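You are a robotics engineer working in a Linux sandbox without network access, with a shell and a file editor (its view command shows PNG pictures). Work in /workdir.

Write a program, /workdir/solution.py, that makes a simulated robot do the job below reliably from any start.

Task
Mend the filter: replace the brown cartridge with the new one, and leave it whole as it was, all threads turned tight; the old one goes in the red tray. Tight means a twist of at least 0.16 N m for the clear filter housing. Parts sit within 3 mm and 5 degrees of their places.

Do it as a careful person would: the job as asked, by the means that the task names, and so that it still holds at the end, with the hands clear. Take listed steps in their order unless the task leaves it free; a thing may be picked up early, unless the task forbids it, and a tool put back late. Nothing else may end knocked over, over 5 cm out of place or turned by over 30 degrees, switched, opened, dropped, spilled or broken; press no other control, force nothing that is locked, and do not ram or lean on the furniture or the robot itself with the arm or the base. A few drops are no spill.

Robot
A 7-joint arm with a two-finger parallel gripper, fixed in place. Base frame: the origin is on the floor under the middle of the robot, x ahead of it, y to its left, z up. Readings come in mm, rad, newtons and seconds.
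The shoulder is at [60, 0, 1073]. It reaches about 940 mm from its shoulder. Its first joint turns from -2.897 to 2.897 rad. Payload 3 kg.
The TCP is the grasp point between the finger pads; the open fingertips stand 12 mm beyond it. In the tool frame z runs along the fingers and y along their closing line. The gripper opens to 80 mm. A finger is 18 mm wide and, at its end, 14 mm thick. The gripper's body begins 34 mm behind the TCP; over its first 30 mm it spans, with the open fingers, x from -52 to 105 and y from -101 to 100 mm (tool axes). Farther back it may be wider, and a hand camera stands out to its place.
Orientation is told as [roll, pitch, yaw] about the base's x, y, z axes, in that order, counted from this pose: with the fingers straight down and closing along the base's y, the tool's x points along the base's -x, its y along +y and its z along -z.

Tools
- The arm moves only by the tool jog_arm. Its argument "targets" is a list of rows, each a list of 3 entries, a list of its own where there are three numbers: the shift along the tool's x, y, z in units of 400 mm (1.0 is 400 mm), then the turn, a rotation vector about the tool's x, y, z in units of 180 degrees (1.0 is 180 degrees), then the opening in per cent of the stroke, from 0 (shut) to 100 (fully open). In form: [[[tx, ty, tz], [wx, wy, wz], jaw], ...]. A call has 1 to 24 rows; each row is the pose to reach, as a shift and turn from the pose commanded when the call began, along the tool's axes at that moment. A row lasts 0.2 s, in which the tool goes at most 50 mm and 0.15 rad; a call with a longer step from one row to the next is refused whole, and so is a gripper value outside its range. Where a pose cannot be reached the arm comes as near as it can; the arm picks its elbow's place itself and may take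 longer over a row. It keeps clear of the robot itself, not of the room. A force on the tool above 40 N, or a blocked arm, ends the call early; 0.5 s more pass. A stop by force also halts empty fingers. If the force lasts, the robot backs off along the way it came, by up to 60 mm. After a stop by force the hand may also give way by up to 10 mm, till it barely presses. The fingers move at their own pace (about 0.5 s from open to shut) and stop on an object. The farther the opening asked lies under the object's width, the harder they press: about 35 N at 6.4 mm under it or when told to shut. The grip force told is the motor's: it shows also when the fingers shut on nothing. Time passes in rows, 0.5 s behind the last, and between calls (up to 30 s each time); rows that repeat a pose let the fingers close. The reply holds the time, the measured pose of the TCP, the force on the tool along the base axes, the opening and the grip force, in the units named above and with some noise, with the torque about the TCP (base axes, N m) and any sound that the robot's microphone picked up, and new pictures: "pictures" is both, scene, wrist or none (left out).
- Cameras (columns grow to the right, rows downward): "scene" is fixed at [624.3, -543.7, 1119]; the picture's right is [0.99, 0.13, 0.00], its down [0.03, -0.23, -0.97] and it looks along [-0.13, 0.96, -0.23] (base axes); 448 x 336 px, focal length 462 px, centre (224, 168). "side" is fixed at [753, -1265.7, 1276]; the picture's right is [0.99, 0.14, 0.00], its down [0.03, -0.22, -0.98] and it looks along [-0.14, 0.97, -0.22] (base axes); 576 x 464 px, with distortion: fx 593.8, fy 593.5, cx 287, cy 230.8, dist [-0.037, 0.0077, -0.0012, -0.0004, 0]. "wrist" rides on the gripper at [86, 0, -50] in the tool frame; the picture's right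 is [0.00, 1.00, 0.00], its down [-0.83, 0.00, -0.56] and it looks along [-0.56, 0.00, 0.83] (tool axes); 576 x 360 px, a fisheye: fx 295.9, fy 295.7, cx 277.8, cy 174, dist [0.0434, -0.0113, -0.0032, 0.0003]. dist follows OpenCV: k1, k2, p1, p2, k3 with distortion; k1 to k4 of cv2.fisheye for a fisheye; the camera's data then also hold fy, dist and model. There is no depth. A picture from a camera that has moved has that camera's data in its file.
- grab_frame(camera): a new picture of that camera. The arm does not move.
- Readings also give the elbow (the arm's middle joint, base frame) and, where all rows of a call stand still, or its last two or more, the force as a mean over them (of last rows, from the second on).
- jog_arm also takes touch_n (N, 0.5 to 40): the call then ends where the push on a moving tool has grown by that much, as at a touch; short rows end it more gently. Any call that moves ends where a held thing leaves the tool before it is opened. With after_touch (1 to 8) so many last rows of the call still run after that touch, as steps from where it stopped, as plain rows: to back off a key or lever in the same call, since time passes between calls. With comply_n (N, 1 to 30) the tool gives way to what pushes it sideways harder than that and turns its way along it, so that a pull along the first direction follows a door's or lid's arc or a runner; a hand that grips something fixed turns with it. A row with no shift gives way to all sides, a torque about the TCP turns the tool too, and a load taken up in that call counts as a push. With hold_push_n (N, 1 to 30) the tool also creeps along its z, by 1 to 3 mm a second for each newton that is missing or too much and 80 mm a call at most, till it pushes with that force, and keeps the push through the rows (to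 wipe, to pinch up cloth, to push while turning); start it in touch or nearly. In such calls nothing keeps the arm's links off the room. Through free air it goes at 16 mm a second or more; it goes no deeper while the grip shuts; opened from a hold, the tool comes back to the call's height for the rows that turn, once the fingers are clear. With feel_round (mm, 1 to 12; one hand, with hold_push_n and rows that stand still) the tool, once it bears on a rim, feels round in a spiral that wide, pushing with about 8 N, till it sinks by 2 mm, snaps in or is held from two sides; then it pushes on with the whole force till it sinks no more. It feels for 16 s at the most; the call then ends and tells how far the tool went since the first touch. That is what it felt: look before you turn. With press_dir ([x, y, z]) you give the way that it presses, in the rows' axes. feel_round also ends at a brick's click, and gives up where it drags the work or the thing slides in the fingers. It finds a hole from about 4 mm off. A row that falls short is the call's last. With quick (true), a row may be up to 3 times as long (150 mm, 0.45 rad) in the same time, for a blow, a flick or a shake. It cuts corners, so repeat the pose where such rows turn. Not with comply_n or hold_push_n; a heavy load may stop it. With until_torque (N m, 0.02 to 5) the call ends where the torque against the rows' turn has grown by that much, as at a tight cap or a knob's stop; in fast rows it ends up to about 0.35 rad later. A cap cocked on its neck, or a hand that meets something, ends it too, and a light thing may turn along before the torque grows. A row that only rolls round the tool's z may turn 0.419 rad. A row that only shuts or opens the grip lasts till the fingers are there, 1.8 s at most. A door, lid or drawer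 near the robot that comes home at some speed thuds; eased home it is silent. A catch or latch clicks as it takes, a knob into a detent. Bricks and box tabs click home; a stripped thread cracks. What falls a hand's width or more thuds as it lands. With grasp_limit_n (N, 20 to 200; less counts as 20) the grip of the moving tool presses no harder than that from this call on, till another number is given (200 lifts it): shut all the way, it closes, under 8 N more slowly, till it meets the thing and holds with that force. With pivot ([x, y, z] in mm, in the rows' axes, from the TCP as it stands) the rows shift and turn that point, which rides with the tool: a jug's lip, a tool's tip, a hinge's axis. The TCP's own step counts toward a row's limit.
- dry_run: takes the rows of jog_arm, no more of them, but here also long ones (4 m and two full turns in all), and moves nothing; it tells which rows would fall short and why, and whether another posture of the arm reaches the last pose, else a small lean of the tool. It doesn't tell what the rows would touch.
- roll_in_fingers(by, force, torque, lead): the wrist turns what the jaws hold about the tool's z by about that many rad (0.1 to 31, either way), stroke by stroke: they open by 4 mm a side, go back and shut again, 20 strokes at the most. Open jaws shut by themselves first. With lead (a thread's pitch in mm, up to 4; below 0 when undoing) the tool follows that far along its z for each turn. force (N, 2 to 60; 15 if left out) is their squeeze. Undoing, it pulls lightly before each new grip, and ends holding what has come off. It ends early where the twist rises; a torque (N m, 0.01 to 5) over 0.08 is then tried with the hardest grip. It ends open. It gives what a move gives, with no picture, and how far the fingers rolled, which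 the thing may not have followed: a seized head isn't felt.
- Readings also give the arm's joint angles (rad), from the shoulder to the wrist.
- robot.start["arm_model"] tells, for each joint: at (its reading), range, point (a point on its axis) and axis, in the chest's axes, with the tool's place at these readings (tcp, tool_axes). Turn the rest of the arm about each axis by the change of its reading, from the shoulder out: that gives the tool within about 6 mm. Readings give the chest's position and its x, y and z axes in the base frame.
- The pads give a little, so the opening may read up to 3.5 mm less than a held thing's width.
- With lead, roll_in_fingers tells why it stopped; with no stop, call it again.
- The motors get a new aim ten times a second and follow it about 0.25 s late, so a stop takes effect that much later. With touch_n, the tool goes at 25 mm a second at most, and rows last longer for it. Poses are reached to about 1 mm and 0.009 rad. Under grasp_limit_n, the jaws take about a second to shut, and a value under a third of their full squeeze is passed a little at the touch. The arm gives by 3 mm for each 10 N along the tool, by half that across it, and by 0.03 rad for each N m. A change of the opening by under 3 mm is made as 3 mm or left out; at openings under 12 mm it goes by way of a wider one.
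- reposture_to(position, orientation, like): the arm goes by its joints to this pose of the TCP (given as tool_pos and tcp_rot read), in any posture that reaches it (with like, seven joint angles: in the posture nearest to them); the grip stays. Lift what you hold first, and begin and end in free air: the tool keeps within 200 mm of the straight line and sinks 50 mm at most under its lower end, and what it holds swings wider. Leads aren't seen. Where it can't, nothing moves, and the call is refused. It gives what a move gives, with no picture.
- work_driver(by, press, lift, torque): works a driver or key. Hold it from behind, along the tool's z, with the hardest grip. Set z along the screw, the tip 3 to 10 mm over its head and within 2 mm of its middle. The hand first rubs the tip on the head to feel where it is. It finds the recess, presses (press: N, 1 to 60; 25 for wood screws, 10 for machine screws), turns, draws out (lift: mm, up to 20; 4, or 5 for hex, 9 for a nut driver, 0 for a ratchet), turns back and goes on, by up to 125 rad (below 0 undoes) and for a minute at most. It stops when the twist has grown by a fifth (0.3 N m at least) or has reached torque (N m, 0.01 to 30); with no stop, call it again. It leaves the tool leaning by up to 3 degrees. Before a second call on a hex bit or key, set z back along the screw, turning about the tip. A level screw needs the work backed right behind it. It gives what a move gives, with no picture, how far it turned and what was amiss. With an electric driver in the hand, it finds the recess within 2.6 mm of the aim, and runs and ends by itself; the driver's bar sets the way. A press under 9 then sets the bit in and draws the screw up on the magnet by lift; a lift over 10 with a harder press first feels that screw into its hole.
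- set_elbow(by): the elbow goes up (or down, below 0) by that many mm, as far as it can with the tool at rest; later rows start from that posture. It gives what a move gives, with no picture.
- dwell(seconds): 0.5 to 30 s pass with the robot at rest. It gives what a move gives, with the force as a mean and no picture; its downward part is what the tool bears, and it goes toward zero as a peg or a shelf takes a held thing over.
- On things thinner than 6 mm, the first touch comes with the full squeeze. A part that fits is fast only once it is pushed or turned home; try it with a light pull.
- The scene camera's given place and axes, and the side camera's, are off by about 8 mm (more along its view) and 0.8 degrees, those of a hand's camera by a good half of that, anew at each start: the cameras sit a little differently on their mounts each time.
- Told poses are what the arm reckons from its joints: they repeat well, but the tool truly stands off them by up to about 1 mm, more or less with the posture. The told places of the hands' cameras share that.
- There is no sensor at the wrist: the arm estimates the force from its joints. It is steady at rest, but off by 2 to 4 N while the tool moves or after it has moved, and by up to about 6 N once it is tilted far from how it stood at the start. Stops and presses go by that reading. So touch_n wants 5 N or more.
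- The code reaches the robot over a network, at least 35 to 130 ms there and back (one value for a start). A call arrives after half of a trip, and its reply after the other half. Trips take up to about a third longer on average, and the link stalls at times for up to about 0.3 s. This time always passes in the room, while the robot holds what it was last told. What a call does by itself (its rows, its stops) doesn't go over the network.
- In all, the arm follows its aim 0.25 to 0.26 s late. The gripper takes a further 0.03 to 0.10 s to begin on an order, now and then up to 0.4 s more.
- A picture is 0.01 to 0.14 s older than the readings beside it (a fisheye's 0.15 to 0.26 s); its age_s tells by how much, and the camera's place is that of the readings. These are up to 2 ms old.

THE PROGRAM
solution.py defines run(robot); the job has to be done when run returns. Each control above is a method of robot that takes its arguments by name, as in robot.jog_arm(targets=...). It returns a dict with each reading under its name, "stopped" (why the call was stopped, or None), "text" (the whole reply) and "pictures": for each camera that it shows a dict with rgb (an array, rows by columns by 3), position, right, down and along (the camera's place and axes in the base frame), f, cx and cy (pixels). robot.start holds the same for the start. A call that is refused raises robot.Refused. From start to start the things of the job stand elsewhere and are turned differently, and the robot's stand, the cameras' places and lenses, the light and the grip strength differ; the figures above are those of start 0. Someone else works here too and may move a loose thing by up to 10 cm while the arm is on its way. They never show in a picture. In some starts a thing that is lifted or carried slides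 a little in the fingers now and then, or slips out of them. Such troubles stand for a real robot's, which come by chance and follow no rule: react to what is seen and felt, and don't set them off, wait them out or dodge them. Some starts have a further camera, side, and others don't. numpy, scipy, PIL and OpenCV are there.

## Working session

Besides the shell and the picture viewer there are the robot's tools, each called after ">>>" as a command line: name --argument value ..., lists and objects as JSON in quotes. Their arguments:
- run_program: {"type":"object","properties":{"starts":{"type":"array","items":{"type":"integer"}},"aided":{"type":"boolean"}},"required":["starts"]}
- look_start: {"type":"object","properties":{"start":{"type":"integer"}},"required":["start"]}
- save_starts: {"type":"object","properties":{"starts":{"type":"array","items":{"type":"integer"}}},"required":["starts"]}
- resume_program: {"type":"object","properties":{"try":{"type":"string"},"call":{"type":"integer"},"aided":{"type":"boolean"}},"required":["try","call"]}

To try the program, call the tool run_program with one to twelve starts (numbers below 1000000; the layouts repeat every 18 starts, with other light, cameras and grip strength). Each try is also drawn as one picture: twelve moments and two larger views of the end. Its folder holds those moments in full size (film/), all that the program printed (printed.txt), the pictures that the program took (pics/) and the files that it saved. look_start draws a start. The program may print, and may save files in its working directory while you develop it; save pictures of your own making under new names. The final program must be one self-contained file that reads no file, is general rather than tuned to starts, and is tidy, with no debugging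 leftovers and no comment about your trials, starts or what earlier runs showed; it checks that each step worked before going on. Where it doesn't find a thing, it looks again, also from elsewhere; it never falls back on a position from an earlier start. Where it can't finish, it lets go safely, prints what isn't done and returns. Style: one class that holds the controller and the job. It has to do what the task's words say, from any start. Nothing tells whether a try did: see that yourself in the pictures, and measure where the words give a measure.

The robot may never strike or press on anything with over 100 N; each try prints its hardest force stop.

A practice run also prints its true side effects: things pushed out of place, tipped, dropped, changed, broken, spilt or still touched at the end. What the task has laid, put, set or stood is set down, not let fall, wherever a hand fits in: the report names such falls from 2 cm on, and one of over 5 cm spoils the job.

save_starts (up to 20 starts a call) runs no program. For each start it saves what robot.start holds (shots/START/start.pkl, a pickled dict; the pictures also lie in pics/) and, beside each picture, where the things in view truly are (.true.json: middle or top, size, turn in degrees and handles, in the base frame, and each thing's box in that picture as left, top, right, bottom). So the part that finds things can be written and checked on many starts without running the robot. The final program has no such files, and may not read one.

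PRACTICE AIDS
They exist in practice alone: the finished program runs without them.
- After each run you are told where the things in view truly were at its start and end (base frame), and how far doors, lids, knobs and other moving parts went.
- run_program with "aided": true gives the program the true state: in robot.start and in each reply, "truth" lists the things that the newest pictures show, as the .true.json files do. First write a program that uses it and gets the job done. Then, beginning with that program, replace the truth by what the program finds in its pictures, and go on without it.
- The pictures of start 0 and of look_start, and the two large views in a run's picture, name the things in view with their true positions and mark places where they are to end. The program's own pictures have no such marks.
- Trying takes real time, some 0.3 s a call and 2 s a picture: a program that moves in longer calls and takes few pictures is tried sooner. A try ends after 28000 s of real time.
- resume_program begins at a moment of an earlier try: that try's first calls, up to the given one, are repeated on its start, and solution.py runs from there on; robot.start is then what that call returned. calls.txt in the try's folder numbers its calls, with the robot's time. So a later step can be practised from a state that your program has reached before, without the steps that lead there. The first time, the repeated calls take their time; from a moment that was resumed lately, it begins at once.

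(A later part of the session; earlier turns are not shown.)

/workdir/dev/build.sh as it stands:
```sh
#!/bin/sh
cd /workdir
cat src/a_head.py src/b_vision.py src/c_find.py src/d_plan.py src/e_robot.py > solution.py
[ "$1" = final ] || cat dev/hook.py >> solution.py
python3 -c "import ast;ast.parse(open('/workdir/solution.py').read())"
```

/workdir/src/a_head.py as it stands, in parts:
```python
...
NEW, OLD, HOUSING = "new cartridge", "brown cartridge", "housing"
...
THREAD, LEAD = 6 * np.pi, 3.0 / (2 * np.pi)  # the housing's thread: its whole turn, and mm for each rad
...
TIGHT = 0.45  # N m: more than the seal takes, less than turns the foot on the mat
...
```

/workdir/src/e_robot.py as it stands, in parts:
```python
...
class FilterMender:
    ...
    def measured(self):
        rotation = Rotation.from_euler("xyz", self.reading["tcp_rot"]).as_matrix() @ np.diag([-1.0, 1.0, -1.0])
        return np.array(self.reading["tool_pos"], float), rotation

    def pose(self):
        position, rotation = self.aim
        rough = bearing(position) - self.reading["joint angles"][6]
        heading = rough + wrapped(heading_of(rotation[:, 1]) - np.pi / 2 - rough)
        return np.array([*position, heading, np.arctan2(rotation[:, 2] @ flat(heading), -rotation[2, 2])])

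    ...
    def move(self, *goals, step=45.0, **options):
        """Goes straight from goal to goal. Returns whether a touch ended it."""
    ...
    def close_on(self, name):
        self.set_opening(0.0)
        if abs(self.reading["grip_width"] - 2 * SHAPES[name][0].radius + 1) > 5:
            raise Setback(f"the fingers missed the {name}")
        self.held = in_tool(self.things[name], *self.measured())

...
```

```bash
                if self.setbacks > 6 or not self.next_step():
                    break
            except (Setback, self.robot.Refused) as setback:
                print(f"Setback: {setback}.")
                self.setbacks, self.unsure = self.setbacks + 1, True
        self.withdraw()
        results = {"put the brown cartridge in the tray": self.binned(), "fit the new cartridge": self.seated(NEW),
                   "screw the housing on tight": self.tight and self.seated(HOUSING)}
        undone = [part for part, done in results.items() if not done]
        print(f"Not done: {'; '.join(undone)}." if undone else "The filter is mended.")


def run(robot):
    FilterMender(robot).mend()
E
python3 - <<'E'
f='/workdir/src/a_head.py'; s=open(f).read()
s=s.replace('''THREAD, LEAD =''','''# How far a thing has to sink past what it goes over or into, on the way to its place.
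PASSES_OVER = {(NEW, "foot"): 20.0, (HOUSING, "foot"): 106.0, (OLD, "tray"): TRAY_DEPTH}
THREAD, LEAD =''')
open(f,'w').write(s)
E
cat > dev/hook.py <<'E'


# ======== dev logging
import pickle, time, traceback
np.set_printoptions(precision=2, suppress=True, linewidth=200)
LOG = []
LINES = []
def P(*a):
    LINES.append(' '.join(str(x) for x in a))
class Spy:
    def __init__(s, robot):
        s.r = robot; s.start = robot.start; s.Refused = robot.Refused; s.n = 0; s.last = robot.start; s.truth = {}
    def __getattr__(s, k):
        f = getattr(s.r, k)
        def g(**kw):
            r = f(**kw); s.n += 1
            for t in r.get('truth', []):
                if 'centre' in t: s.truth[t['name']] = t
            if k == 'grab_frame':
                LOG.append(dict(pictures=r['pictures'], truth=r.get('truth', []), n=s.n, arm={q: s.last[q] for q in ('tool_pos', 'tcp_rot', 'grip_width')}, cast=s.m.cast, mount=s.m.mount.copy(), edges=s.m.edges, held=s.m.held and (s.m.held.name, s.m.held.base, s.m.held.axis), things={q: (i.base.copy(), i.axis.copy()) for q, i in s.m.things.items()}))
                P('  #%d pic %d' % (s.n, len(LOG) - 1))
            elif k == 'dry_run':
                P('  #%d dry' % s.n, {q: v for q, v in r.items() if q != 'truth'})
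            else:
                s.last = r
                o = {q: v for q, v in kw.items() if q != 'targets'}
                P('  #%d t%.1f n%d' % (s.n, r['clock'], len(kw.get('targets', []))), o or '', r['tool_pos'], r['tcp_rot'], 'F', r['contact_force'], 'Tz', r['ft_torque'][2], 'w', r['grip_width'], 'q7 %.2f' % r['joint angles'][6], (r['stopped'] or '')[:(200 if 'feel_round' in kw else 60)], r.get('heard') or '')
            return r
        return g
def desc(i):
    return '%s %s %s %.2f' % (i.name, middle_of(i), i.axis, i.score) if i else 'None'
_track = track
def track(item, *a, **k):
    r = _track(item, *a, **k); track.last = r; return r
class Dev(FilterMender):
    def tru(s, name):
        for k, t in s.robot.truth.items():
            if name.split()[0] in k and 'centre' in t: return 'true %s tilt %s yaw %s' % (t['centre'], t.get('tilt'), t.get('yaw'))
        return ''
    def note(s, item, views, least):
        ok = super().note(item, views, least)
        P('   note', ok, 'p%d' % (len(LOG) - 1), desc(s.things.get(item.name) if ok else item), s.tru(item.name)); return ok
    def measure_held(s, view):
        b = s.held; super().measure_held(view)
        P('   held', 'p%d' % (len(LOG) - 1), b.name, b.base, b.axis, '->', s.held.base, s.held.axis, '%.2f' % track.last.score, middle_of(in_room(s.held, *s.measured())), s.tru(b.name))
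    def feel_top(s, item):
        h = super().feel_top(item); P('   top', h, 'seen', item.base[2] + 161); return h
    def lower(s, goal):
        h = super().lower(goal); P('   lowered %.1f' % h); return h
def _trace(k):
    def g(s, *a, **kw):
        P('>', k, *[round(x, 2) if isinstance(x, float) else x for x in a if isinstance(x, (str, float))], 'cpu %.0f' % time.process_time())
        r = getattr(FilterMender, k)(s, *a, **kw)
        if k == 'get_bearings': P('   mount', s.mount[:3], np.degrees(s.mount[3:]), 'foot', s.things['foot'].base, s.tru('housing'))
        if k == 'tell_ends': P('   ends', desc(s.things[a[0]]), s.tru(a[0]))
        return r
    setattr(Dev, k, g)
for _k in ('get_bearings', 'stand_up', 'take_housing_off', 'bin_old', 'fit_part', 'screw_housing_on', 'review', 'approach', 'carry', 'tell_ends', 'free_hand', 'locate'):
    _trace(_k)
_print = print
def print(*a):
    P('!!', *a); _print(*a)
def run(robot):
    spy = Spy(robot); m = Dev(spy); spy.m = m
    try:
        m.mend()
    except Exception:
        P(traceback.format_exc()); _print(traceback.format_exc()[-700:])
    open('trace.txt', 'w').write('\n'.join(LINES) + '\n')
    pickle.dump(LOG, open('log.pkl', 'wb'))
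    _print('END t=%.0f calls=%d pics=%d cpu=%.0f' % (spy.last['clock'], spy.n, len(LOG), time.process_time()))
E
dev/build.sh && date
```

```text
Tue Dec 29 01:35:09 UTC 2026
```

>>> run_program --starts '[1,6]' --aided true

```text
start 1: the program ran to its end; ended at 349 s after 212 calls; force stops 0; side effects: none; picture: runs/019_start1/film.png
truly, at the start (base frame, mm): new cartridge middle [586.0, 578.0, 789.0], turned -11.0 degrees; clear filter housing middle [682.0, 435.0, 830.0], turned -45.0 degrees; brown cartridge middle [682.0, 435.0, 823.0], turned -45.0 degrees; red tray top [827.0, 297.0, 742.0], turned -45.0 degrees; filter foot middle [695.0, 429.0, 771.0], turned -45.0 degrees; blue filter mat middle [686.0, 438.0, 734.0], turned -45.0 degrees
truly, at the end (base frame, mm): new cartridge middle [681.0, 432.0, 823.0], turned -10.0 degrees; clear filter housing middle [681.0, 433.0, 830.0], turned 6.0 degrees; brown cartridge middle [827.0, 294.0, 793.0], turned -73.0 degrees; red tray top [827.0, 296.0, 742.0], turned -45.0 degrees; filter foot middle [693.0, 427.0, 771.0], turned -46.0 degrees; blue filter mat middle [685.0, 437.0, 734.0], turned -45.0 degrees
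The filter is mended.
END t=349 calls=212 pics=28 cpu=14

start 6: the program ran to its end; ended at 377 s after 233 calls; force stops 0; side effects: none; picture: runs/019_start6/film.png
truly, at the start (base frame, mm): new cartridge middle [240.0, 521.0, 750.0], turned -45.0 degrees; clear filter housing middle [470.0, 506.0, 830.0], turned -45.0 degrees; brown cartridge middle [470.0, 506.0, 823.0], turned -45.0 degrees; red tray top [615.0, 368.0, 742.0], turned -45.0 degrees
truly, at the end (base frame, mm): new cartridge middle [470.0, 504.0, 823.0], turned -125.0 degrees; clear filter housing middle [470.0, 504.0, 830.0], turned -8.0 degrees; brown cartridge middle [613.0, 363.0, 793.0], turned -48.0 degrees; red tray top [615.0, 367.0, 742.0], turned -45.0 degrees; filter foot middle [482.0, 498.0, 771.0], turned -45.0 degrees; blue filter mat middle [474.0, 508.0, 734.0], turned -45.0 degrees
The filter is mended.
END t=377 calls=233 pics=32 cpu=15
```

```bash
cd /workdir && grep -v "^  #" runs/019_start1/trace.txt | cut -c1-210; grep -v "^  #" runs/019_start6/trace.txt | cut -c1-210; sed -n '/screw_housing_on/,$p' runs/019_start1/trace.txt | cut -c1-170 | head -90
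```

```text
> get_bearings cpu 0
> locate leaflet cpu 3
   note True p2 leaflet [824.97 703.89 862.96] [ 0.76 -0.65  0.  ] 1.00 
   top 899.4 seen 908.0560764342678
> locate leaflet cpu 5
   note True p5 leaflet [826.43 711.3  862.77] [ 0.77 -0.64  0.  ] 0.99 true [823.0, 710.0, 863.0] tilt 0 yaw -40.0
> locate tray cpu 6
   note True p5 tray [826.1  294.56 768.4 ] [0.7  0.71 0.  ] 1.00 true [827.0, 297.0, 753.0] tilt 0 yaw -45.0
> locate new cartridge cpu 6
   note True p5 new cartridge [585.31 577.43 789.92] [0. 0. 1.] 0.88 true [586.0, 578.0, 789.0] tilt 0 yaw -11.0
   mount [-0.47  2.89 -5.24] [-0.1   0.22 -0.14] foot [681.68 433.83 738.4 ] true [682.0, 435.0, 830.0] tilt 0 yaw -45.0
> tell_ends new cartridge cpu 9
   note True p6 new cartridge [585.79 576.51 789.86] [0. 0. 1.] 0.87 true [586.0, 578.0, 789.0] tilt 0 yaw -11.0
   ends new cartridge [585.79 576.51 789.86] [0. 0. 1.] 0.87 true [586.0, 578.0, 789.0] tilt 0 yaw -11.0
> take_housing_off cpu 10
> approach housing -0.39 0.0 cpu 10
   note True p7 housing [681.72 434.07 829.93] [0. 0. 1.] 0.84 true [682.0, 435.0, 830.0] tilt 0 yaw -45.0
   note True p8 housing [681.51 434.05 829.8 ] [0. 0. 1.] 0.92 true [682.0, 435.0, 830.0] tilt 0 yaw -45.0
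> carry cpu 10
   held p9 housing [  0.08   0.03 125.96] [-0. -0. -1.] -> [ -0.75   1.09 128.77] [-0.01 -0.   -1.  ] 0.71 [476.23 462.03 814.92] true [478.0, 463.0, 817.0] tilt 0 yaw 6.0
   lowered -2.6
   note True p10 housing [478.15 462.88 799.97] [0. 0. 1.] 0.65 true [479.0, 464.0, 799.0] tilt 0 yaw 6.0
> bin_old cpu 11
> approach brown cartridge 0.86 0.3 cpu 11
   note True p11 brown cartridge [681.01 432.35 823.88] [0. 0. 1.] 0.99 true [681.0, 434.0, 823.0] tilt 0 yaw -45.0
   note True p12 brown cartridge [680.55 431.93 823.89] [0. 0. 1.] 1.00 true [681.0, 434.0, 823.0] tilt 0 yaw -45.0
> carry tray cpu 11
   held p13 brown cartridge [24.97 -0.42 79.48] [-0.29  0.   -0.96] -> [24.57 -1.16 77.7 ] [-0.28  0.   -0.96] 0.86 [825.26 293.67 839.5 ] true [828.0, 296.0, 837.0] tilt 0 yaw -73.0
   note True p13 tray [825.2  292.96 768.39] [0.7  0.72 0.  ] 1.00 true [827.0, 297.0, 753.0] tilt 0 yaw -45.0
   lowered 1.9
   note True p14 brown cartridge [827.23 293.42 793.74] [0. 0. 1.] 0.93 true [828.0, 294.0, 793.0] tilt 0 yaw -73.0
> fit_part new cartridge cpu 11
> approach new cartridge 3.33 -0.15 cpu 11
   note True p15 new cartridge [584.92 576.48 789.92] [0. 0. 1.] 0.85 true [586.0, 577.0, 789.0] tilt 0 yaw -11.0
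   note True p16 new cartridge [584.79 576.55 789.91] [0. 0. 1.] 0.92 true [586.0, 577.0, 789.0] tilt 0 yaw -11.0
> carry foot cpu 11
   held p17 new cartridge [-12.5   -0.17  82.76] [ 0.15  0.   -0.99] -> [-12.16   1.19  81.67] [ 0.15 -0.01 -0.99] 0.76 [681.34 433.12 862.53] true [682.0, 434.0, 861.0] tilt 0 yaw -9.0
   note True p17 foot [680.76 432.65 765.45] [0. 0. 1.] 0.98 true [694.0, 428.0, 771.0] tilt 0 yaw -45.0
   lowered 1.4
   note True p18 new cartridge [680.14 433.3  823.99] [0. 0. 1.] 0.71 true [681.0, 434.0, 823.0] tilt 0 yaw -9.0
> fit_part housing cpu 12
> approach housing 0.84 0.0 cpu 12
   note True p19 housing [477.96 462.38 800.14] [0. 0. 1.] 0.77 true [479.0, 464.0, 799.0] tilt 0 yaw 6.0
   note True p20 housing [477.81 462.5  800.  ] [0. 0. 1.] 0.84 true [479.0, 464.0, 799.0] tilt 0 yaw 6.0
> carry foot cpu 12
   held p21 housing [ -0.08  -0.18 126.3 ] [ 0.  0. -1.] -> [  0.3    0.14 125.21] [ 0. -0. -1.] 0.90 [680.13 432.52 964.49] true [681.0, 434.0, 963.0] tilt 0 yaw 7.0
   note True p21 foot [680.98 432.7  765.47] [0. 0. 1.] 0.86 true [694.0, 428.0, 771.0] tilt 0 yaw -45.0
   lowered 1.2
   note True p22 housing [680.88 432.95 839.11] [0. 0. 1.] 0.88 true [682.0, 434.0, 839.0] tilt 0 yaw 7.0
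> screw_housing_on cpu 12
> approach housing 3.61 0.0 cpu 12
   note True p23 housing [680.9  433.25 838.9 ] [0. 0. 1.] 0.80 true [682.0, 434.0, 839.0] tilt 0 yaw 7.0
   note True p24 housing [681.22 432.96 838.68] [0. 0. 1.] 0.89 true [682.0, 434.0, 839.0] tilt 0 yaw 7.0
   top 899.5 seen 899.4678137302991
> review cpu 13
   note True p27 foot [680.24 431.32 765.45] [0. 0. 1.] 0.99 true [693.0, 427.0, 771.0] tilt 0 yaw -46.0
   note True p27 tray [825.58 293.55 768.4 ] [0.71 0.71 0.  ] 0.98 true [827.0, 296.0, 753.0] tilt 0 yaw -45.0
   note True p27 housing [680.34 431.18 830.09] [-0. -0.  1.] 0.81 true [681.0, 433.0, 830.0] tilt 0 yaw 6.0
   note True p27 brown cartridge [827.34 291.94 793.82] [0. 0. 1.] 0.74 true [827.0, 294.0, 793.0] tilt 0 yaw -73.0
!! The filter is mended.
> get_bearings cpu 0
> locate leaflet cpu 3
   note True p2 leaflet [626.91 717.19 845.58] [ 0.55 -0.83  0.  ] 0.89 
   top 899.3 seen 907.5359696901963
> locate leaflet cpu 5
   note True p5 leaflet [621.3  713.73 862.81] [ 0.54 -0.84  0.  ] 0.94 true [618.0, 715.0, 863.0] tilt 0 yaw -57.0
> locate tray cpu 6
   note True p5 tray [614.67 366.38 768.38] [0.71 0.71 0.  ] 1.00 true [615.0, 368.0, 753.0] tilt 0 yaw -45.0
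> locate new cartridge cpu 6
   note True p5 new cartridge [238.86 520.1  752.16] [0.71 0.7  0.  ] 0.87 true [240.0, 521.0, 750.0] tilt 90 yaw -45.0
   mount [-1.7   3.32 -9.17] [0.04 0.29 0.68] foot [469.73 504.71 738.3 ] true [470.0, 506.0, 830.0] tilt 0 yaw -45.0
> tell_ends new cartridge cpu 9
   note True p6 new cartridge [237.86 518.11 750.17] [ 0.71  0.7  -0.02] 0.86 true [240.0, 521.0, 750.0] tilt 90 yaw -45.0
   ends new cartridge [237.86 518.11 750.17] [-0.71 -0.7   0.02] 0.00 true [240.0, 521.0, 750.0] tilt 90 yaw -45.0
> stand_up new cartridge cpu 11
> approach new cartridge 3.92 -0.8 cpu 11
   note True p7 new cartridge [238.92 518.75 751.34] [-0.71 -0.7   0.02] 0.90 true [240.0, 521.0, 750.0] tilt 90 yaw -45.0
   note True p8 new cartridge [239.35 519.12 751.69] [-0.71 -0.7   0.02] 0.88 true [240.0, 521.0, 750.0] tilt 90 yaw -45.0
> carry cpu 11
   held p9 new cartridge [54.09 -0.06 63.26] [-0.68  0.   -0.73] -> [55.88 -1.43 63.12] [-0.69  0.01 -0.73] 1.00 [317.89 637.34 806.81] true [319.0, 640.0, 806.0] tilt 1 yaw -122.0
   lowered 0.8
   note True p10 new cartridge [317.76 637.51 789.81] [0. 0. 1.] 1.00 true [319.0, 641.0, 789.0] tilt 0 yaw -122.0
> take_housing_off cpu 12
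> approach housing -0.11 0.0 cpu 12
   note True p11 housing [469.52 504.91 829.92] [0. 0. 1.] 0.89 true [470.0, 506.0, 830.0] tilt 0 yaw -45.0
   note True p12 housing [469.5  504.78 829.75] [0. 0. 1.] 0.92 true [470.0, 506.0, 830.0] tilt 0 yaw -45.0
> carry cpu 12
   held p13 housing [  0.25  -0.47 125.76] [ 0.  0. -1.] -> [  0.37   0.66 125.22] [ 0. -0. -1.] 0.69 [292.66 507.14 818.58] true [293.0, 508.0, 818.0] tilt 0 yaw 8.0
   lowered 0.4
   note True p14 housing [290.88 508.34 799.62] [0. 0. 1.] 0.65 true [291.0, 509.0, 799.0] tilt 0 yaw 7.0
> bin_old cpu 12
> approach brown cartridge 1.14 0.0 cpu 12
   note True p15 brown cartridge [469.89 504.3  823.47] [0. 0. 1.] 0.98 true [470.0, 505.0, 823.0] tilt 0 yaw -45.0
   note True p16 brown cartridge [469.51 503.16 823.47] [0. 0. 1.] 1.00 true [470.0, 505.0, 823.0] tilt 0 yaw -45.0
> carry tray cpu 13
   held p17 brown cartridge [ 0.19 -0.73 82.73] [ 0.  0. -1.] -> [-2.67 -0.43 75.98] [ 0.08 -0.   -1.  ] 0.91 [613.08 364.89 845.07] true [615.0, 368.0, 839.0] tilt 0 yaw -48.0
   note True p17 tray [613.22 365.35 768.38] [0.71 0.71 0.  ] 1.00 true [615.0, 367.0, 753.0] tilt 0 yaw -45.0
   lowered 8.1
   note True p18 brown cartridge [612.61 363.17 793.87] [0. 0. 1.] 0.93 true [613.0, 364.0, 793.0] tilt 0 yaw -48.0
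> fit_part new cartridge cpu 13
> approach new cartridge 3.94 0.0 cpu 13
   note True p19 new cartridge [318.33 639.57 789.76] [0. 0. 1.] 0.90 true [319.0, 641.0, 789.0] tilt 0 yaw -122.0
   note True p20 new cartridge [318.47 639.24 789.76] [0. 0. 1.] 0.96 true [319.0, 641.0, 789.0] tilt 0 yaw -122.0
> carry foot cpu 13
   held p21 new cartridge [ 0.55  0.45 83.34] [-0.  0. -1.] -> [ 1.94  1.12 81.63] [-0.01 -0.   -1.  ] 0.82 [470.89 504.72 862.97] true [471.0, 505.0, 861.0] tilt 0 yaw -124.0
   note True p21 foot [469.6  503.81 765.29] [0. 0. 1.] 1.00 true [482.0, 499.0, 771.0] tilt 0 yaw -45.0
   lowered 1.8
   note True p22 new cartridge [469.2  503.57 823.61] [0. 0. 1.] 0.82 true [470.0, 505.0, 823.0] tilt 0 yaw -124.0
> fit_part housing cpu 13
> approach housing 1.14 0.0 cpu 13
   note True p23 housing [290.59 507.93 799.52] [0. 0. 1.] 0.79 true [291.0, 509.0, 799.0] tilt 0 yaw 7.0
   note True p24 housing [290.64 507.67 799.51] [0. 0. 1.] 0.83 true [291.0, 509.0, 799.0] tilt 0 yaw 7.0
> carry foot cpu 14
   held p25 housing [  0.43   0.45 125.39] [-0. -0. -1.] -> [  0.84   0.29 124.01] [-0.   -0.01 -1.  ] 0.89 [469.63 503.08 964.18] true [471.0, 505.0, 963.0] tilt 0 yaw -8.0
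   note True p25 foot [469.72 504.   765.12] [0. 0. 1.] 0.85 true [482.0, 499.0, 771.0] tilt 0 yaw -45.0
   lowered 2.0
   note True p26 housing [469.64 504.14 838.56] [0. 0. 1.] 0.87 true [470.0, 505.0, 839.0] tilt 0 yaw -7.0
> screw_housing_on cpu 14
> approach housing 3.89 0.0 cpu 14
   note True p27 housing [469.77 504.3  838.7 ] [0. 0. 1.] 0.75 true [470.0, 505.0, 839.0] tilt 0 yaw -7.0
   note True p28 housing [469.73 503.87 838.54] [0. 0. 1.] 0.83 true [470.0, 505.0, 839.0] tilt 0 yaw -7.0
   top 899.0 seen 899.1172320974797
> review cpu 14
   note True p31 foot [469.62 503.35 765.05] [0. 0. 1.] 0.98 true [482.0, 498.0, 771.0] tilt 0 yaw -45.0
   note True p31 tray [614.76 365.7  768.46] [0.71 0.71 0.  ] 0.95 true [615.0, 367.0, 753.0] tilt 0 yaw -45.0
   note True p31 housing [469.68 503.35 829.33] [ 0. -0.  1.] 0.84 true [470.0, 504.0, 830.0] tilt 0 yaw -8.0
   note True p31 brown cartridge [613.18 362.08 793.79] [0. 0. 1.] 0.74 true [613.0, 363.0, 793.0] tilt 0 yaw -48.0
!! The filter is mended.
> screw_housing_on cpu 12
> approach housing 3.61 0.0 cpu 12
  #134 t231.7 n22  [681.5, 433.3, 950.8] [0.004, 0.002, -3.044] F [0.5, 0.7, -0.7] Tz -0.09 w 79.8 q7 -2.44  
  #135 t233.1 n4  [680.9, 432.5, 951.1] [0.003, -0.003, -2.677] F [0.9, 0.0, -0.7] Tz -0.02 w 79.8 q7 -2.79  
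  #136 t233.9 n1  [680.9, 432.5, 951.1] [0.003, -0.003, -2.679] F [0.9, 0.0, -0.7] Tz -0.01 w 79.8 q7 -2.79  
  #137 pic 23
   note True p23 housing [680.9  433.25 838.9 ] [0. 0. 1.] 0.80 true [682.0, 434.0, 839.0] tilt 0 yaw 7.0
  #138 t235.2 n2  [681.0, 433.8, 934.8] [0.003, -0.003, -2.679] F [1.6, 1.3, -0.1] Tz 0.02 w 79.8 q7 -2.79  
  #139 t237.6 n9 {'touch_n': 9} [681.0, 433.8, 895.3] [-0.002, -0.002, -2.672] F [0.2, 0.3, 0.0] Tz 0.09 w 79.8 q7 -2.78  
  #140 t238.4 n1  [681.0, 433.7, 895.5] [-0.002, -0.002, -2.672] F [0.2, 0.3, 0.0] Tz 0.09 w 79.8 q7 -2.78  
  #141 pic 24
   note True p24 housing [681.22 432.96 838.68] [0. 0. 1.] 0.89 true [682.0, 434.0, 839.0] tilt 0 yaw 7.0
  #142 t239.6 n2 {'touch_n': 9} [681.1, 432.8, 895.5] [-0.002, -0.002, -2.672] F [0.1, 0.5, -0.1] Tz 0.01 w 79.8 q7 -2.78  
  #143 t240.6 n2  [681.1, 432.8, 895.5] [-0.002, -0.002, -2.672] F [0.1, 0.5, 0.0] Tz 0.01 w 79.8 q7 -2.78  
  #144 t242.0 n3  [680.7, 433.6, 895.5] [-0.002, 0.0, -2.671] F [0.0, 3.1, 0.6] Tz 0.09 w 58.0 q7 -2.78  
  #145 t247.0 n22 {'until_torque': 0.4} [682.4, 433.2, 893.6] [0.0, -0.002, -0.391] F [3.8, 4.2, 0.7] Tz 0.07 w 58.0 q7 0.96  
  #146 t248.8 n3  [682.5, 433.2, 893.6] [0.0, -0.002, -0.391] F [0.3, 1.3, 0.7] Tz 0.07 w 79.8 q7 0.96  
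  #147 t251.6 n11  [680.9, 432.3, 893.8] [0.005, 0.004, -2.672] F [1.4, 0.5, 0.2] Tz -0.06 w 79.8 q7 -2.77  
  #148 t252.6 n2  [680.8, 432.6, 893.9] [0.005, 0.003, -2.681] F [1.3, 0.5, -0.1] Tz 0.02 w 79.8 q7 -2.77  
  #149 t254.0 n3  [680.4, 433.2, 893.5] [-0.004, 0.005, -2.679] F [1.6, 3.7, -0.6] Tz -0.08 w 58.0 q7 -2.77  
  #150 t259.8 n22 {'until_torque': 0.4} [682.0, 432.5, 891.8] [0.0, 0.0, -0.396] F [7.8, 5.5, -0.7] Tz 0.02 w 58.0 q7 0.97  
  #151 t262.0 n3  [682.2, 432.6, 891.8] [-0.002, 0.002, -0.395] F [1.2, 1.2, -0.5] Tz 0.0 w 80.1 q7 0.97  
  #152 t264.8 n11  [680.0, 432.4, 892.1] [0.0, 0.0, -2.665] F [-0.2, 0.9, 0.0] Tz -0.16 w 80.1 q7 -2.78  
  #153 t265.8 n2  [681.3, 432.3, 891.0] [0.0, 0.0, -2.674] F [-0.1, 0.8, 0.3] Tz -0.01 w 80.1 q7 -2.77  
  #154 t267.2 n3  [680.9, 433.0, 891.2] [0.0, 0.0, -2.674] F [-0.1, 1.0, 0.4] Tz -0.06 w 57.7 q7 -2.77  
  #155 t273.0 n22 {'until_torque': 0.4} [681.2, 432.8, 889.1] [0.0, 0.0, -0.396] F [0.9, 0.4, -0.3] Tz -0.01 w 57.7 q7 0.98  
  #156 t274.4 n3  [681.2, 432.8, 889.1] [0.0, 0.0, -0.396] F [0.9, 0.5, -0.3] Tz 0.0 w 79.8 q7 0.98  
  #157 t277.2 n11  [680.3, 433.1, 889.1] [-0.003, -0.003, -2.663] F [0.1, 0.0, 0.3] Tz 0.0 w 79.8 q7 -2.78  
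  #158 t278.2 n2  [680.7, 432.6, 889.6] [-0.002, 0.005, -2.681] F [0.9, 0.7, 0.8] Tz -0.09 w 79.8 q7 -2.76  
  #159 t279.6 n3  [680.6, 432.9, 889.6] [-0.002, 0.007, -2.681] F [1.0, 3.5, 0.7] Tz 0.02 w 57.2 q7 -2.76  
  #160 t284.7 n22 {'until_torque': 0.4} [681.7, 432.5, 887.8] [-0.002, 0.002, -0.402] F [0.8, 1.0, 0.0] Tz 0.23 w 57.2 q7 0.98  
  #161 t286.1 n3  [681.6, 432.5, 887.9] [0.003, -0.005, -0.4] F [0.7, -0.5, 0.1] Tz 0.13 w 80.1 q7 0.98  
  #162 t288.9 n11  [681.4, 432.9, 887.9] [0.002, 0.002, -2.665] F [1.5, 0.5, -0.3] Tz 0.02 w 80.1 q7 -2.77  
  #163 t289.9 n2  [681.2, 432.5, 888.0] [0.002, 0.0, -2.674] F [1.2, 0.3, -0.2] Tz -0.06 w 80.1 q7 -2.77  
  #164 t291.8 n3  [681.1, 432.6, 888.0] [0.002, 0.0, -2.681] F [1.0, 0.4, -0.1] Tz -0.01 w 57.5 q7 -2.76  
  #165 t294.8 n12 {'until_torque': 0.4} [681.1, 432.9, 887.3] [0.002, 0.0, 1.56] F [0.2, 0.2, 0.0] Tz -0.03 w 57.5 q7 -0.85  
  #166 t295.8 n2  [681.1, 432.9, 887.3] [0.002, 0.0, 1.532] F [0.2, 0.1, 0.0] Tz 0.09 w 57.5 q7 -0.82  
  #167 t296.8 n2  [681.1, 432.9, 887.3] [0.002, 0.0, 1.504] F [0.1, 0.5, -0.1] Tz 0.04 w 57.5 q7 -0.79  
  #168 t297.8 n2  [681.1, 432.9, 887.3] [0.002, 0.0, 1.473] F [0.2, 0.4, -0.7] Tz 0.08 w 57.5 q7 -0.76  
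  #169 t298.8 n2  [681.1, 432.9, 887.3] [0.002, -0.002, 1.443] F [0.0, 0.4, -0.7] Tz 0.1 w 57.5 q7 -0.74  
  #170 t299.8 n2  [681.1, 432.9, 887.3] [0.002, -0.002, 1.414] F [-0.6, 0.5, -0.7] Tz 0.06 w 57.5 q7 -0.71  
  #171 t300.8 n2  [681.1, 432.9, 887.2] [0.002, -0.001, 1.381] F [-0.7, 0.6, -0.9] Tz -0.05 w 57.5 q7 -0.68  
  #172 t301.8 n2  [681.1, 432.9, 887.2] [0.002, -0.002, 1.349] F [-0.8, 0.4, -0.8] Tz -0.04 w 57.5 q7 -0.65  
  #173 t302.8 n2  [681.1, 432.9, 887.2] [0.002, -0.002, 1.323] F [-0.6, 0.5, -0.5] Tz 0.08 w 57.5 q7 -0.62  
  #174 t303.8 n2  [681.1, 432.9, 887.2] [0.002, -0.002, 1.292] F [-0.2, 0.6, -1.0] Tz -0.08 w 57.5 q7 -0.59  
  #175 t304.8 n2  [681.1, 432.9, 887.2] [0.002, -0.002, 1.264] F [-0.2, 0.3, -0.8] Tz -0.04 w 57.5 q7 -0.57  
  #176 t305.8 n2  [681.1, 432.9, 887.2] [0.002, -0.002, 1.232] F [0.0, -0.5, -0.9] Tz 0.03 w 57.5 q7 -0.54  
  #177 t306.8 n2  [681.1, 432.9, 887.2] [0.002, -0.002, 1.201] F [0.2, -0.4, -1.0] Tz 0.03 w 57.5 q7 -0.51  
  #178 t307.8 n2  [681.1, 432.9, 887.1] [0.002, -0.002, 1.175] F [0.1, 0.3, -0.6] Tz 0.1 w 57.2 q7 -0.48  
  #179 t308.8 n2  [681.1, 432.9, 887.1] [0.002, -0.002, 1.145] F [0.9, 0.4, -0.4] Tz 0.09 w 57.2 q7 -0.46  
  #180 t309.8 n2  [681.1, 432.9, 887.1] [0.002, -0.002, 1.112] F [0.8, 0.1, -0.4] Tz 0.13 w 57.2 q7 -0.43  
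  #181 t310.8 n2  [681.1, 432.9, 887.1] [0.002, -0.002, 1.086] F [0.4, 0.6, -0.2] Tz 0.29 w 57.2 q7 -0.40  
  #182 t311.8 n2  [681.1, 432.9, 887.1] [0.001, -0.002, 1.054] F [0.6, 0.6, -0.3] Tz 0.13 w 57.2 q7 -0.37  
  #183 t312.8 n2  [681.1, 432.9, 887.1] [0.002, -0.001, 1.025] F [0.6, 1.1, -0.2] Tz 0.15 w 57.2 q7 -0.35  
  #184 t313.8 n2  [681.1, 432.9, 887.1] [0.002, -0.001, 0.996] F [0.7, 1.5, 0.1] Tz 0.18 w 57.2 q7 -0.32  
  #185 t314.8 n2  [681.1, 432.9, 887.0] [0.002, -0.003, 0.963] F [0.8, 1.0, 0.0] Tz 0.24 w 57.2 q7 -0.29  
  #186 t315.8 n2  [681.1, 432.9, 887.0] [0.002, -0.003, 0.937] F [1.3, 1.3, -0.3] Tz 0.18 w 57.2 q7 -0.27  
  #187 t316.8 n2  [681.1, 432.9, 887.0] [0.002, -0.004, 0.911] F [1.6, 0.9, -0.1] Tz 0.16 w 57.2 q7 -0.24  
  #188 t317.8 n2  [681.1, 432.9, 887.0] [0.002, -0.003, 0.878] F [1.5, 0.5, -0.6] Tz 0.17 w 57.2 q7 -0.21  
  #189 t318.8 n2  [681.1, 432.9, 887.0] [0.002, -0.004, 0.845] F [1.7, 0.9, -1.4] Tz 0.22 w 57.2 q7 -0.18  
  #190 t319.8 n2  [681.1, 432.9, 887.0] [0.002, -0.004, 0.819] F [1.1, 0.9, -1.4] Tz 0.31 w 57.2 q7 -0.15  
  #191 t320.8 n2  [681.1, 432.9, 887.0] [0.002, -0.003, 0.791] F [0.8, 1.2, -1.2] Tz 0.32 w 57.2 q7 -0.13  
  #192 t321.8 n2  [681.1, 432.9, 886.9] [0.002, -0.004, 0.756] F [1.0, 1.3, -1.5] Tz 0.36 w 57.2 q7 -0.10  
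  #193 t322.8 n2  [681.1, 432.9, 886.9] [0.002, -0.003, 0.731] F [0.9, 0.9, -1.1] Tz 0.56 w 57.2 q7 -0.07  
  #194 t324.6 n3  [681.1, 432.9, 886.9] [0.002, -0.004, 0.722] F [0.8, 1.2, -1.1] Tz 0.13 w 80.1 q7 -0.07  
  #195 t325.9 n3  [681.1, 432.4, 932.2] [0.002, -0.004, 0.722] F [0.6, 1.1, -1.4] Tz 0.03 w 80.1 q7 -0.07  
  #196 t326.9 n2  [681.0, 432.8, 936.3] [-0.002, 0.009, 0.723] F [0.8, 0.8, -1.2] Tz 0.06 w 80.1 q7 -0.07  
  #197 t328.4 n3  [681.0, 432.7, 936.3] [-0.002, 0.009, 0.723] F [0.8, 0.8, -1.2] Tz 0.05 w 20.0 q7 -0.07  
  #198 t331.6 n21 {'touch_n': 6} [681.2, 432.4, 911.5] [0.001, -0.002, 0.723] F [-0.3, 0.8, 1.0] Tz 0.1 w 20.0 q7 -0.07 stopped in row 13: the force on the tool changed b
  #199 t332.6 n2  [680.5, 432.8, 936.1] [-0.002, 0.003, 0.723] F [1.0, 1.1, 0.0] Tz -0.05 w 20.0 q7 -0.07  
  #200 t334.2 n3  [680.6, 432.7, 935.8] [-0.004, 0.003, 0.723] F [1.0, 1.2, -0.1] Tz -0.05 w 79.8 q7 -0.07  
   top 899.5 seen 899.4678137302991
> review cpu 13
  #201 t335.4 n3  [680.6, 432.7, 935.9] [-0.004, 0.003, 0.723] F [1.0, 1.3, -0.1] Tz -0.05 w 79.8 q7 -0.07  
  #202 t336.4 n2  [680.7, 432.7, 954.0] [-0.004, 0.003, 0.723] F [0.4, 1.3, 0.0] Tz -0.02 w 79.8 q7 -0.07  
  #203 t339.8 n13  [692.9, 283.6, 1133.1] [-0.002, 0.068, 1.276] F [-0.4, 0.7, 0.0] Tz -0.15 w 79.8 q7 -0.79  
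  #204 t340.6 n1  [692.9, 283.6, 1133.1] [-0.002, 0.068, 1.276] F [-0.4, 0.7, 0.0] Tz -0.15 w 79.8 q7 -0.79  
  #205 pic 25
  #206 t343.3 n9  [605.7, 357.6, 1133.5] [0.0, 0.072, 0.78] F [0.1, 0.4, -0.3] Tz -0.03 w 79.8 q7 -0.15  
  #207 t344.1 n1  [605.7, 357.6, 1133.4] [0.0, 0.072, 0.78] F [0.1, 0.5, -0.4] Tz -0.03 w 79.8 q7 -0.15  
  #208 pic 26
  #209 t346.8 n9  [532.6, 446.4, 1133.9] [0.0, 0.071, 0.278] F [0.7, 0.3, 0.3] Tz 0.12 w 79.8 q7 0.51  
  #210 t347.6 n1  [532.8, 446.3, 1133.9] [0.002, 0.071, 0.278] F [0.7, 0.3, 0.3] Tz 0.12 w 79.8 q7 0.50  
  #211 pic 27
   note True p27 foot [680.24 431.32 765.45] [0. 0. 1.] 0.99 true [693.0, 427.0, 771.0] tilt 0 yaw -46.0
   note True p27 tray [825.58 293.55 768.4 ] [0.71 0.71 0.  ] 0.98 true [827.0, 296.0, 753.0] tilt 0 yaw -45.0
   note True p27 housing [680.34 431.18 830.09] [-0. -0.  1.] 0.81 true [681.0, 433.0, 830.0] tilt 0 yaw 6.0
   note True p27 brown cartridge [827.34 291.94 793.82] [0. 0. 1.] 0.74 true [827.0, 294.0, 793.0] tilt 0 yaw -73.0
  #212 t349.3 n3  [532.8, 446.3, 1133.9] [0.002, 0.071, 0.278] F [0.7, 0.3, 0.3] Tz 0.12 w 79.8 q7 0.50  
!! The filter is mended.
```

View /workdir/runs/019_start6/film.png

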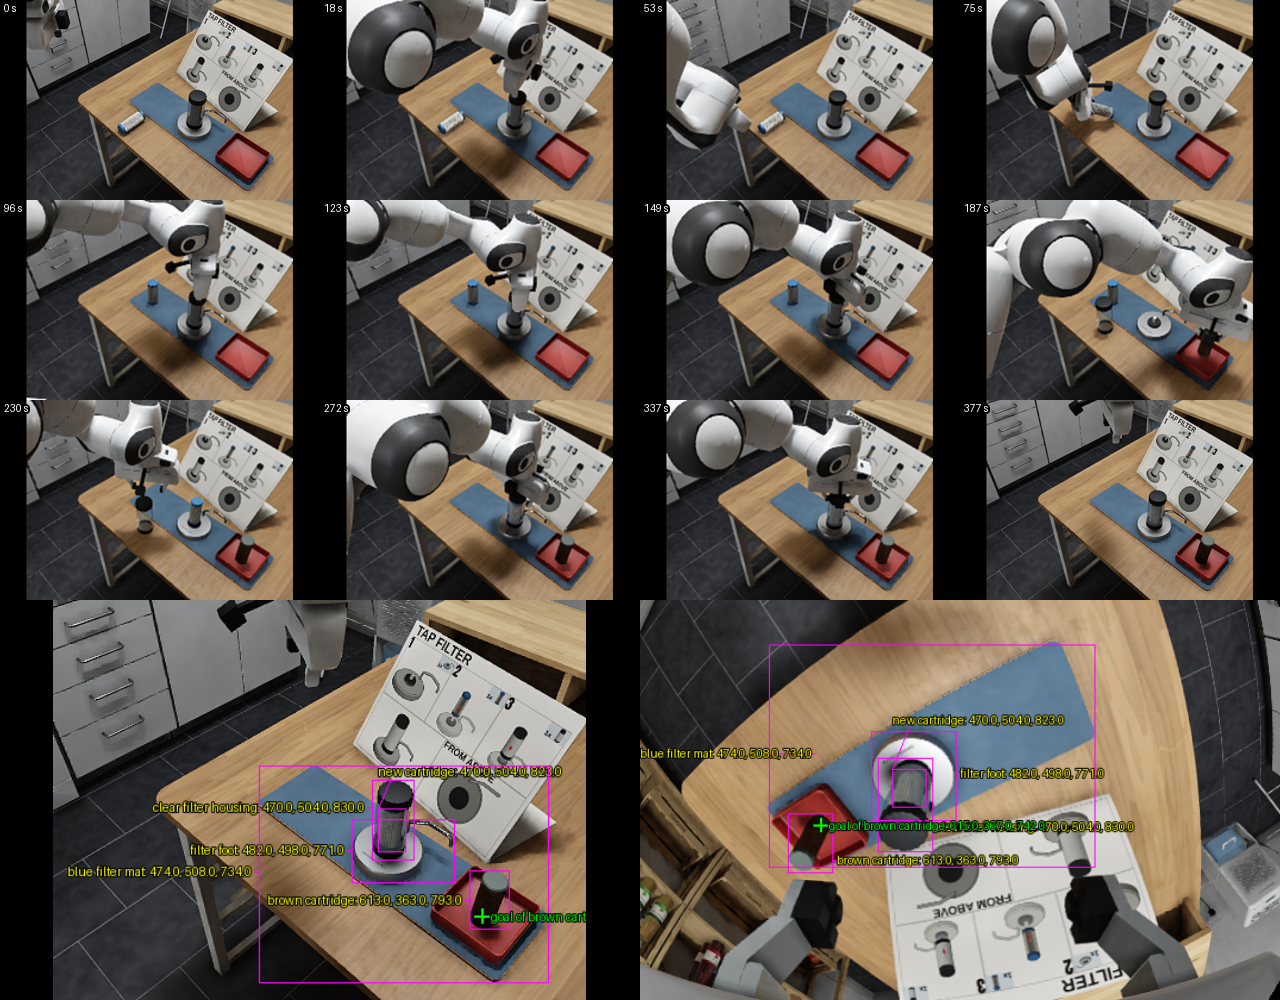

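```bash
cd /workdir && cat > dev/sub.py <<'E'
def sub(f,a,b):
    f='/workdir/'+f if '/' in f else '/workdir/src/'+{'a':'a_head','b':'b_vision','c':'c_find','d':'d_plan','e':'e_robot'}[f]+'.py'
    s=open(f).read(); assert s.count(a)==1,(f,s.count(a),a); open(f,'w').write(s.replace(a,b))
E
cd dev && python3 - <<'E'
from sub import sub
sub('e','''        turned = before - self.pose()[3]
        self.engaged += turned
        return turned
''','''        turned = before - self.pose()[3]
        self.engaged += turned
        self.centre_foot()
        return turned

    def centre_foot(self):
        """Shut jaws centre the hand on the cap: corrects the foot's place along their line."""
        position, rotation = self.measured()
        line, foot = rotation[:, 1] * (1, 1, 0), self.things["foot"]
        foot.base += line * (line @ (position - foot.base))
''')
sub('e','''        self.move(grip)
        self.close_on(HOUSING)
''','''        self.move(grip)
        self.close_on(HOUSING)
        self.centre_foot()
''')
sub('e','''        self.engaged, twist = max(self.engaged, 0.0), 0.0
        while twist < TIGHT and self.engaged < THREAD + 2 * np.pi:
''','''        self.engaged, twists, firm = max(self.engaged, 0.0), [0.0] * 8, False
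        while not firm and self.engaged < THREAD + 2 * np.pi:
''')
sub('e','''                twist = self.reading["ft_torque"][2]
                if twist >= TIGHT:
                    break
''','''                twists.append(self.reading["ft_torque"][2])
                firm = twists[-1] > HARD_STOP or np.mean(twists[-8:]) > SEAL_TWIST
                if firm:
                    break
''')
sub('e','''self.tight = twist >= TIGHT and''','''self.tight = firm and''')
sub('a','''TIGHT = 0.45  # N m: more than the seal takes, less than turns the foot on the mat
''','''HARD_STOP, SEAL_TWIST = 0.5, 0.32  # N m that count as tight, in one reading or kept up; the foot stays put under both
''')
sub('e','''        if support == "foot" and height > 4:''','''        if support == "foot" and height > 10:''')
sub('e','''        if height > (4 if support == "foot" else 12):''','''        if height > 10:''')
E
cd .. && dev/build.sh
```

```text
(no output)
```

>>> run_program --starts '[0,2,3,4,9,13]' --aided true

```text
start 0: the program ran to its end; ended at 347 s after 209 calls; force stops 0; side effects: none; picture: runs/020_start0/film.png
truly, at the start (base frame, mm): new cartridge middle [469.0, 448.0, 789.0], turned -9.0 degrees; clear filter housing middle [541.0, 364.0, 830.0], turned -45.0 degrees; brown cartridge middle [541.0, 364.0, 823.0], turned -45.0 degrees; red tray top [686.0, 226.0, 742.0], turned -45.0 degrees
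truly, at the end (base frame, mm): new cartridge middle [541.0, 365.0, 823.0], turned -20.0 degrees; clear filter housing middle [541.0, 365.0, 830.0], turned 7.0 degrees; brown cartridge middle [685.0, 225.0, 793.0], turned -47.0 degrees; red tray top [686.0, 226.0, 742.0], turned -45.0 degrees; filter foot middle [554.0, 359.0, 771.0], turned -45.0 degrees; blue filter mat middle [545.0, 368.0, 734.0], turned -45.0 degrees
truly, parts that move: pizza box lid flap turns from 90 (shut) to 0 (open) degrees: 0 at the start, 0 to 0 on the way, 0 at the end
The filter is mended.
END t=347 calls=209 pics=28 cpu=14

start 2: the program ran to its end; ended at 515 s after 271 calls; force stops 0; side effects: tap filter housing on the floor; picture: runs/020_start2/film.png
truly, at the start (base frame, mm): new cartridge middle [470.0, 681.0, 789.0], turned -107.0 degrees; clear filter housing middle [576.0, 470.0, 830.0], turned -45.0 degrees; brown cartridge middle [576.0, 470.0, 823.0], turned -45.0 degrees; red tray top [721.0, 332.0, 742.0], turned -45.0 degrees
truly, at the end (base frame, mm): new cartridge middle [577.0, 470.0, 823.0], turned -113.0 degrees; clear filter housing middle [296.0, 331.0, 29.0], turned -68.0 degrees; brown cartridge middle [721.0, 332.0, 793.0], turned -46.0 degrees; red tray top [721.0, 332.0, 742.0], turned -45.0 degrees
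Setback: the housing slipped out of the fingers.
Setback: the housing is not where it was.
Setback: the housing lies where the hand can't take it.
Setback: the housing is not where it was.
Setback: the housing is not where it was.
Setback: the housing is not where it was.
Setback: the housing is not where it was.
Not done: screw the housing on tight.
END t=515 calls=271 pics=64 cpu=113

start 3: the program ran to its end; ended at 878 s after 651 calls; force stops 0; side effects: none; picture: runs/020_start3/film.png
truly, at the start (base frame, mm): new cartridge middle [504.0, 514.0, 789.0], turned 59.0 degrees; clear filter housing middle [612.0, 435.0, 830.0], turned -45.0 degrees; brown cartridge middle [612.0, 435.0, 823.0], turned -45.0 degrees; red tray top [757.0, 297.0, 742.0], turned -45.0 degrees
truly, at the end (base frame, mm): new cartridge middle [612.0, 433.0, 823.0], turned -130.0 degrees; clear filter housing middle [612.0, 433.0, 839.0], turned -169.0 degrees; brown cartridge middle [756.0, 296.0, 793.0], turned -45.0 degrees; red tray top [757.0, 297.0, 742.0], turned -45.0 degrees; red tray middle [757.0, 297.0, 753.0], turned -45.0 degrees; filter foot middle [601.0, 440.0, 771.0], turned 127.0 degrees; blue filter mat middle [615.0, 438.0, 734.0], turned -45.0 degrees
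Setback: stopped in row 7: the held thing left the tool; the commanded pose is now the measured one.
Setback: the housing slipped out of the fingers.
Setback: the housing slipped out of the fingers.
Not done: fit the new cartridge; screw the housing on tight.
END t=878 calls=651 pics=52 cpu=44

start 4: the program ran to its end; ended at 328 s after 205 calls; force stops 0; side effects: none; picture: runs/020_start4/film.png
truly, at the start (base frame, mm): new cartridge middle [383.0, 599.0, 789.0], turned 90.0 degrees; clear filter housing middle [470.0, 435.0, 830.0], turned -45.0 degrees; brown cartridge middle [470.0, 435.0, 823.0], turned -45.0 degrees; red tray top [615.0, 297.0, 742.0], turned -45.0 degrees
truly, at the end (base frame, mm): new cartridge middle [469.0, 435.0, 823.0], turned 89.0 degrees; clear filter housing middle [469.0, 434.0, 830.0], turned -2.0 degrees; brown cartridge middle [614.0, 296.0, 793.0], turned -49.0 degrees; red tray top [615.0, 297.0, 742.0], turned -45.0 degrees; filter foot middle [481.0, 428.0, 771.0], turned -45.0 degrees; blue filter mat middle [473.0, 438.0, 734.0], turned -45.0 degrees
The filter is mended.
END t=328 calls=205 pics=28 cpu=15

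start 9: the program ran to its end; ended at 111 s after 65 calls; force stops 0; side effects: none; picture: runs/020_start9/film.png
truly, at the start (base frame, mm): new cartridge middle [514.0, 671.0, 750.0], turned -45.0 degrees; clear filter housing middle [506.0, 470.0, 830.0], turned -45.0 degrees; brown cartridge middle [506.0, 470.0, 823.0], turned -45.0 degrees; red tray top [651.0, 332.0, 742.0], turned -45.0 degrees
truly, at the end (base frame, mm): new cartridge middle [378.0, 624.0, 758.0], turned 101.0 degrees; clear filter housing middle [506.0, 470.0, 830.0], turned -45.0 degrees; brown cartridge middle [506.0, 470.0, 823.0], turned -45.0 degrees; red tray top [651.0, 332.0, 742.0], turned -45.0 degrees; filter foot middle [518.0, 464.0, 771.0], turned -45.0 degrees; blue filter mat middle [509.0, 474.0, 734.0], turned -45.0 degrees; tap filter leaflet middle [711.0, 732.0, 863.0], turned -39.0 degrees
Setback: the arm fell short of a pose.
Setback: the arm fell short of a pose.
Setback: the arm fell short of a pose.
Setback: the arm fell short of a pose.
Setback: the arm fell short of a pose.
Setback: the arm fell short of a pose.
Setback: the arm fell short of a pose.
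The hand could not be taken clear: the arm fell short of a pose.
Not done: put the brown cartridge in the tray; fit the new cartridge; screw the housing on tight.
END t=111 calls=65 pics=11 cpu=16

start 13: the program ran to its end; ended at 426 s after 258 calls; force stops 0; side effects: none; picture: runs/020_start13/film.png
truly, at the start (base frame, mm): new cartridge middle [359.0, 557.0, 750.0], turned 128.0 degrees; clear filter housing middle [647.0, 470.0, 830.0], turned -45.0 degrees; brown cartridge middle [647.0, 470.0, 823.0], turned -45.0 degrees; red tray top [792.0, 332.0, 742.0], turned -45.0 degrees
truly, at the end (base frame, mm): new cartridge middle [649.0, 471.0, 823.0], turned 43.0 degrees; clear filter housing middle [649.0, 470.0, 830.0], turned -7.0 degrees; brown cartridge middle [796.0, 334.0, 793.0], turned -45.0 degrees; red tray top [793.0, 333.0, 742.0], turned -45.0 degrees; filter foot middle [661.0, 465.0, 771.0], turned -46.0 degrees; blue filter mat middle [651.0, 474.0, 734.0], turned -45.0 degrees
truly, parts that move: pizza box lid flap turns from 90 (shut) to 0 (open) degrees: 0 at the start, 0 to 0 on the way, 0 at the end
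Setback: the new cartridge slipped out of the fingers.
The filter is mended.
END t=426 calls=258 pics=38 cpu=25
```

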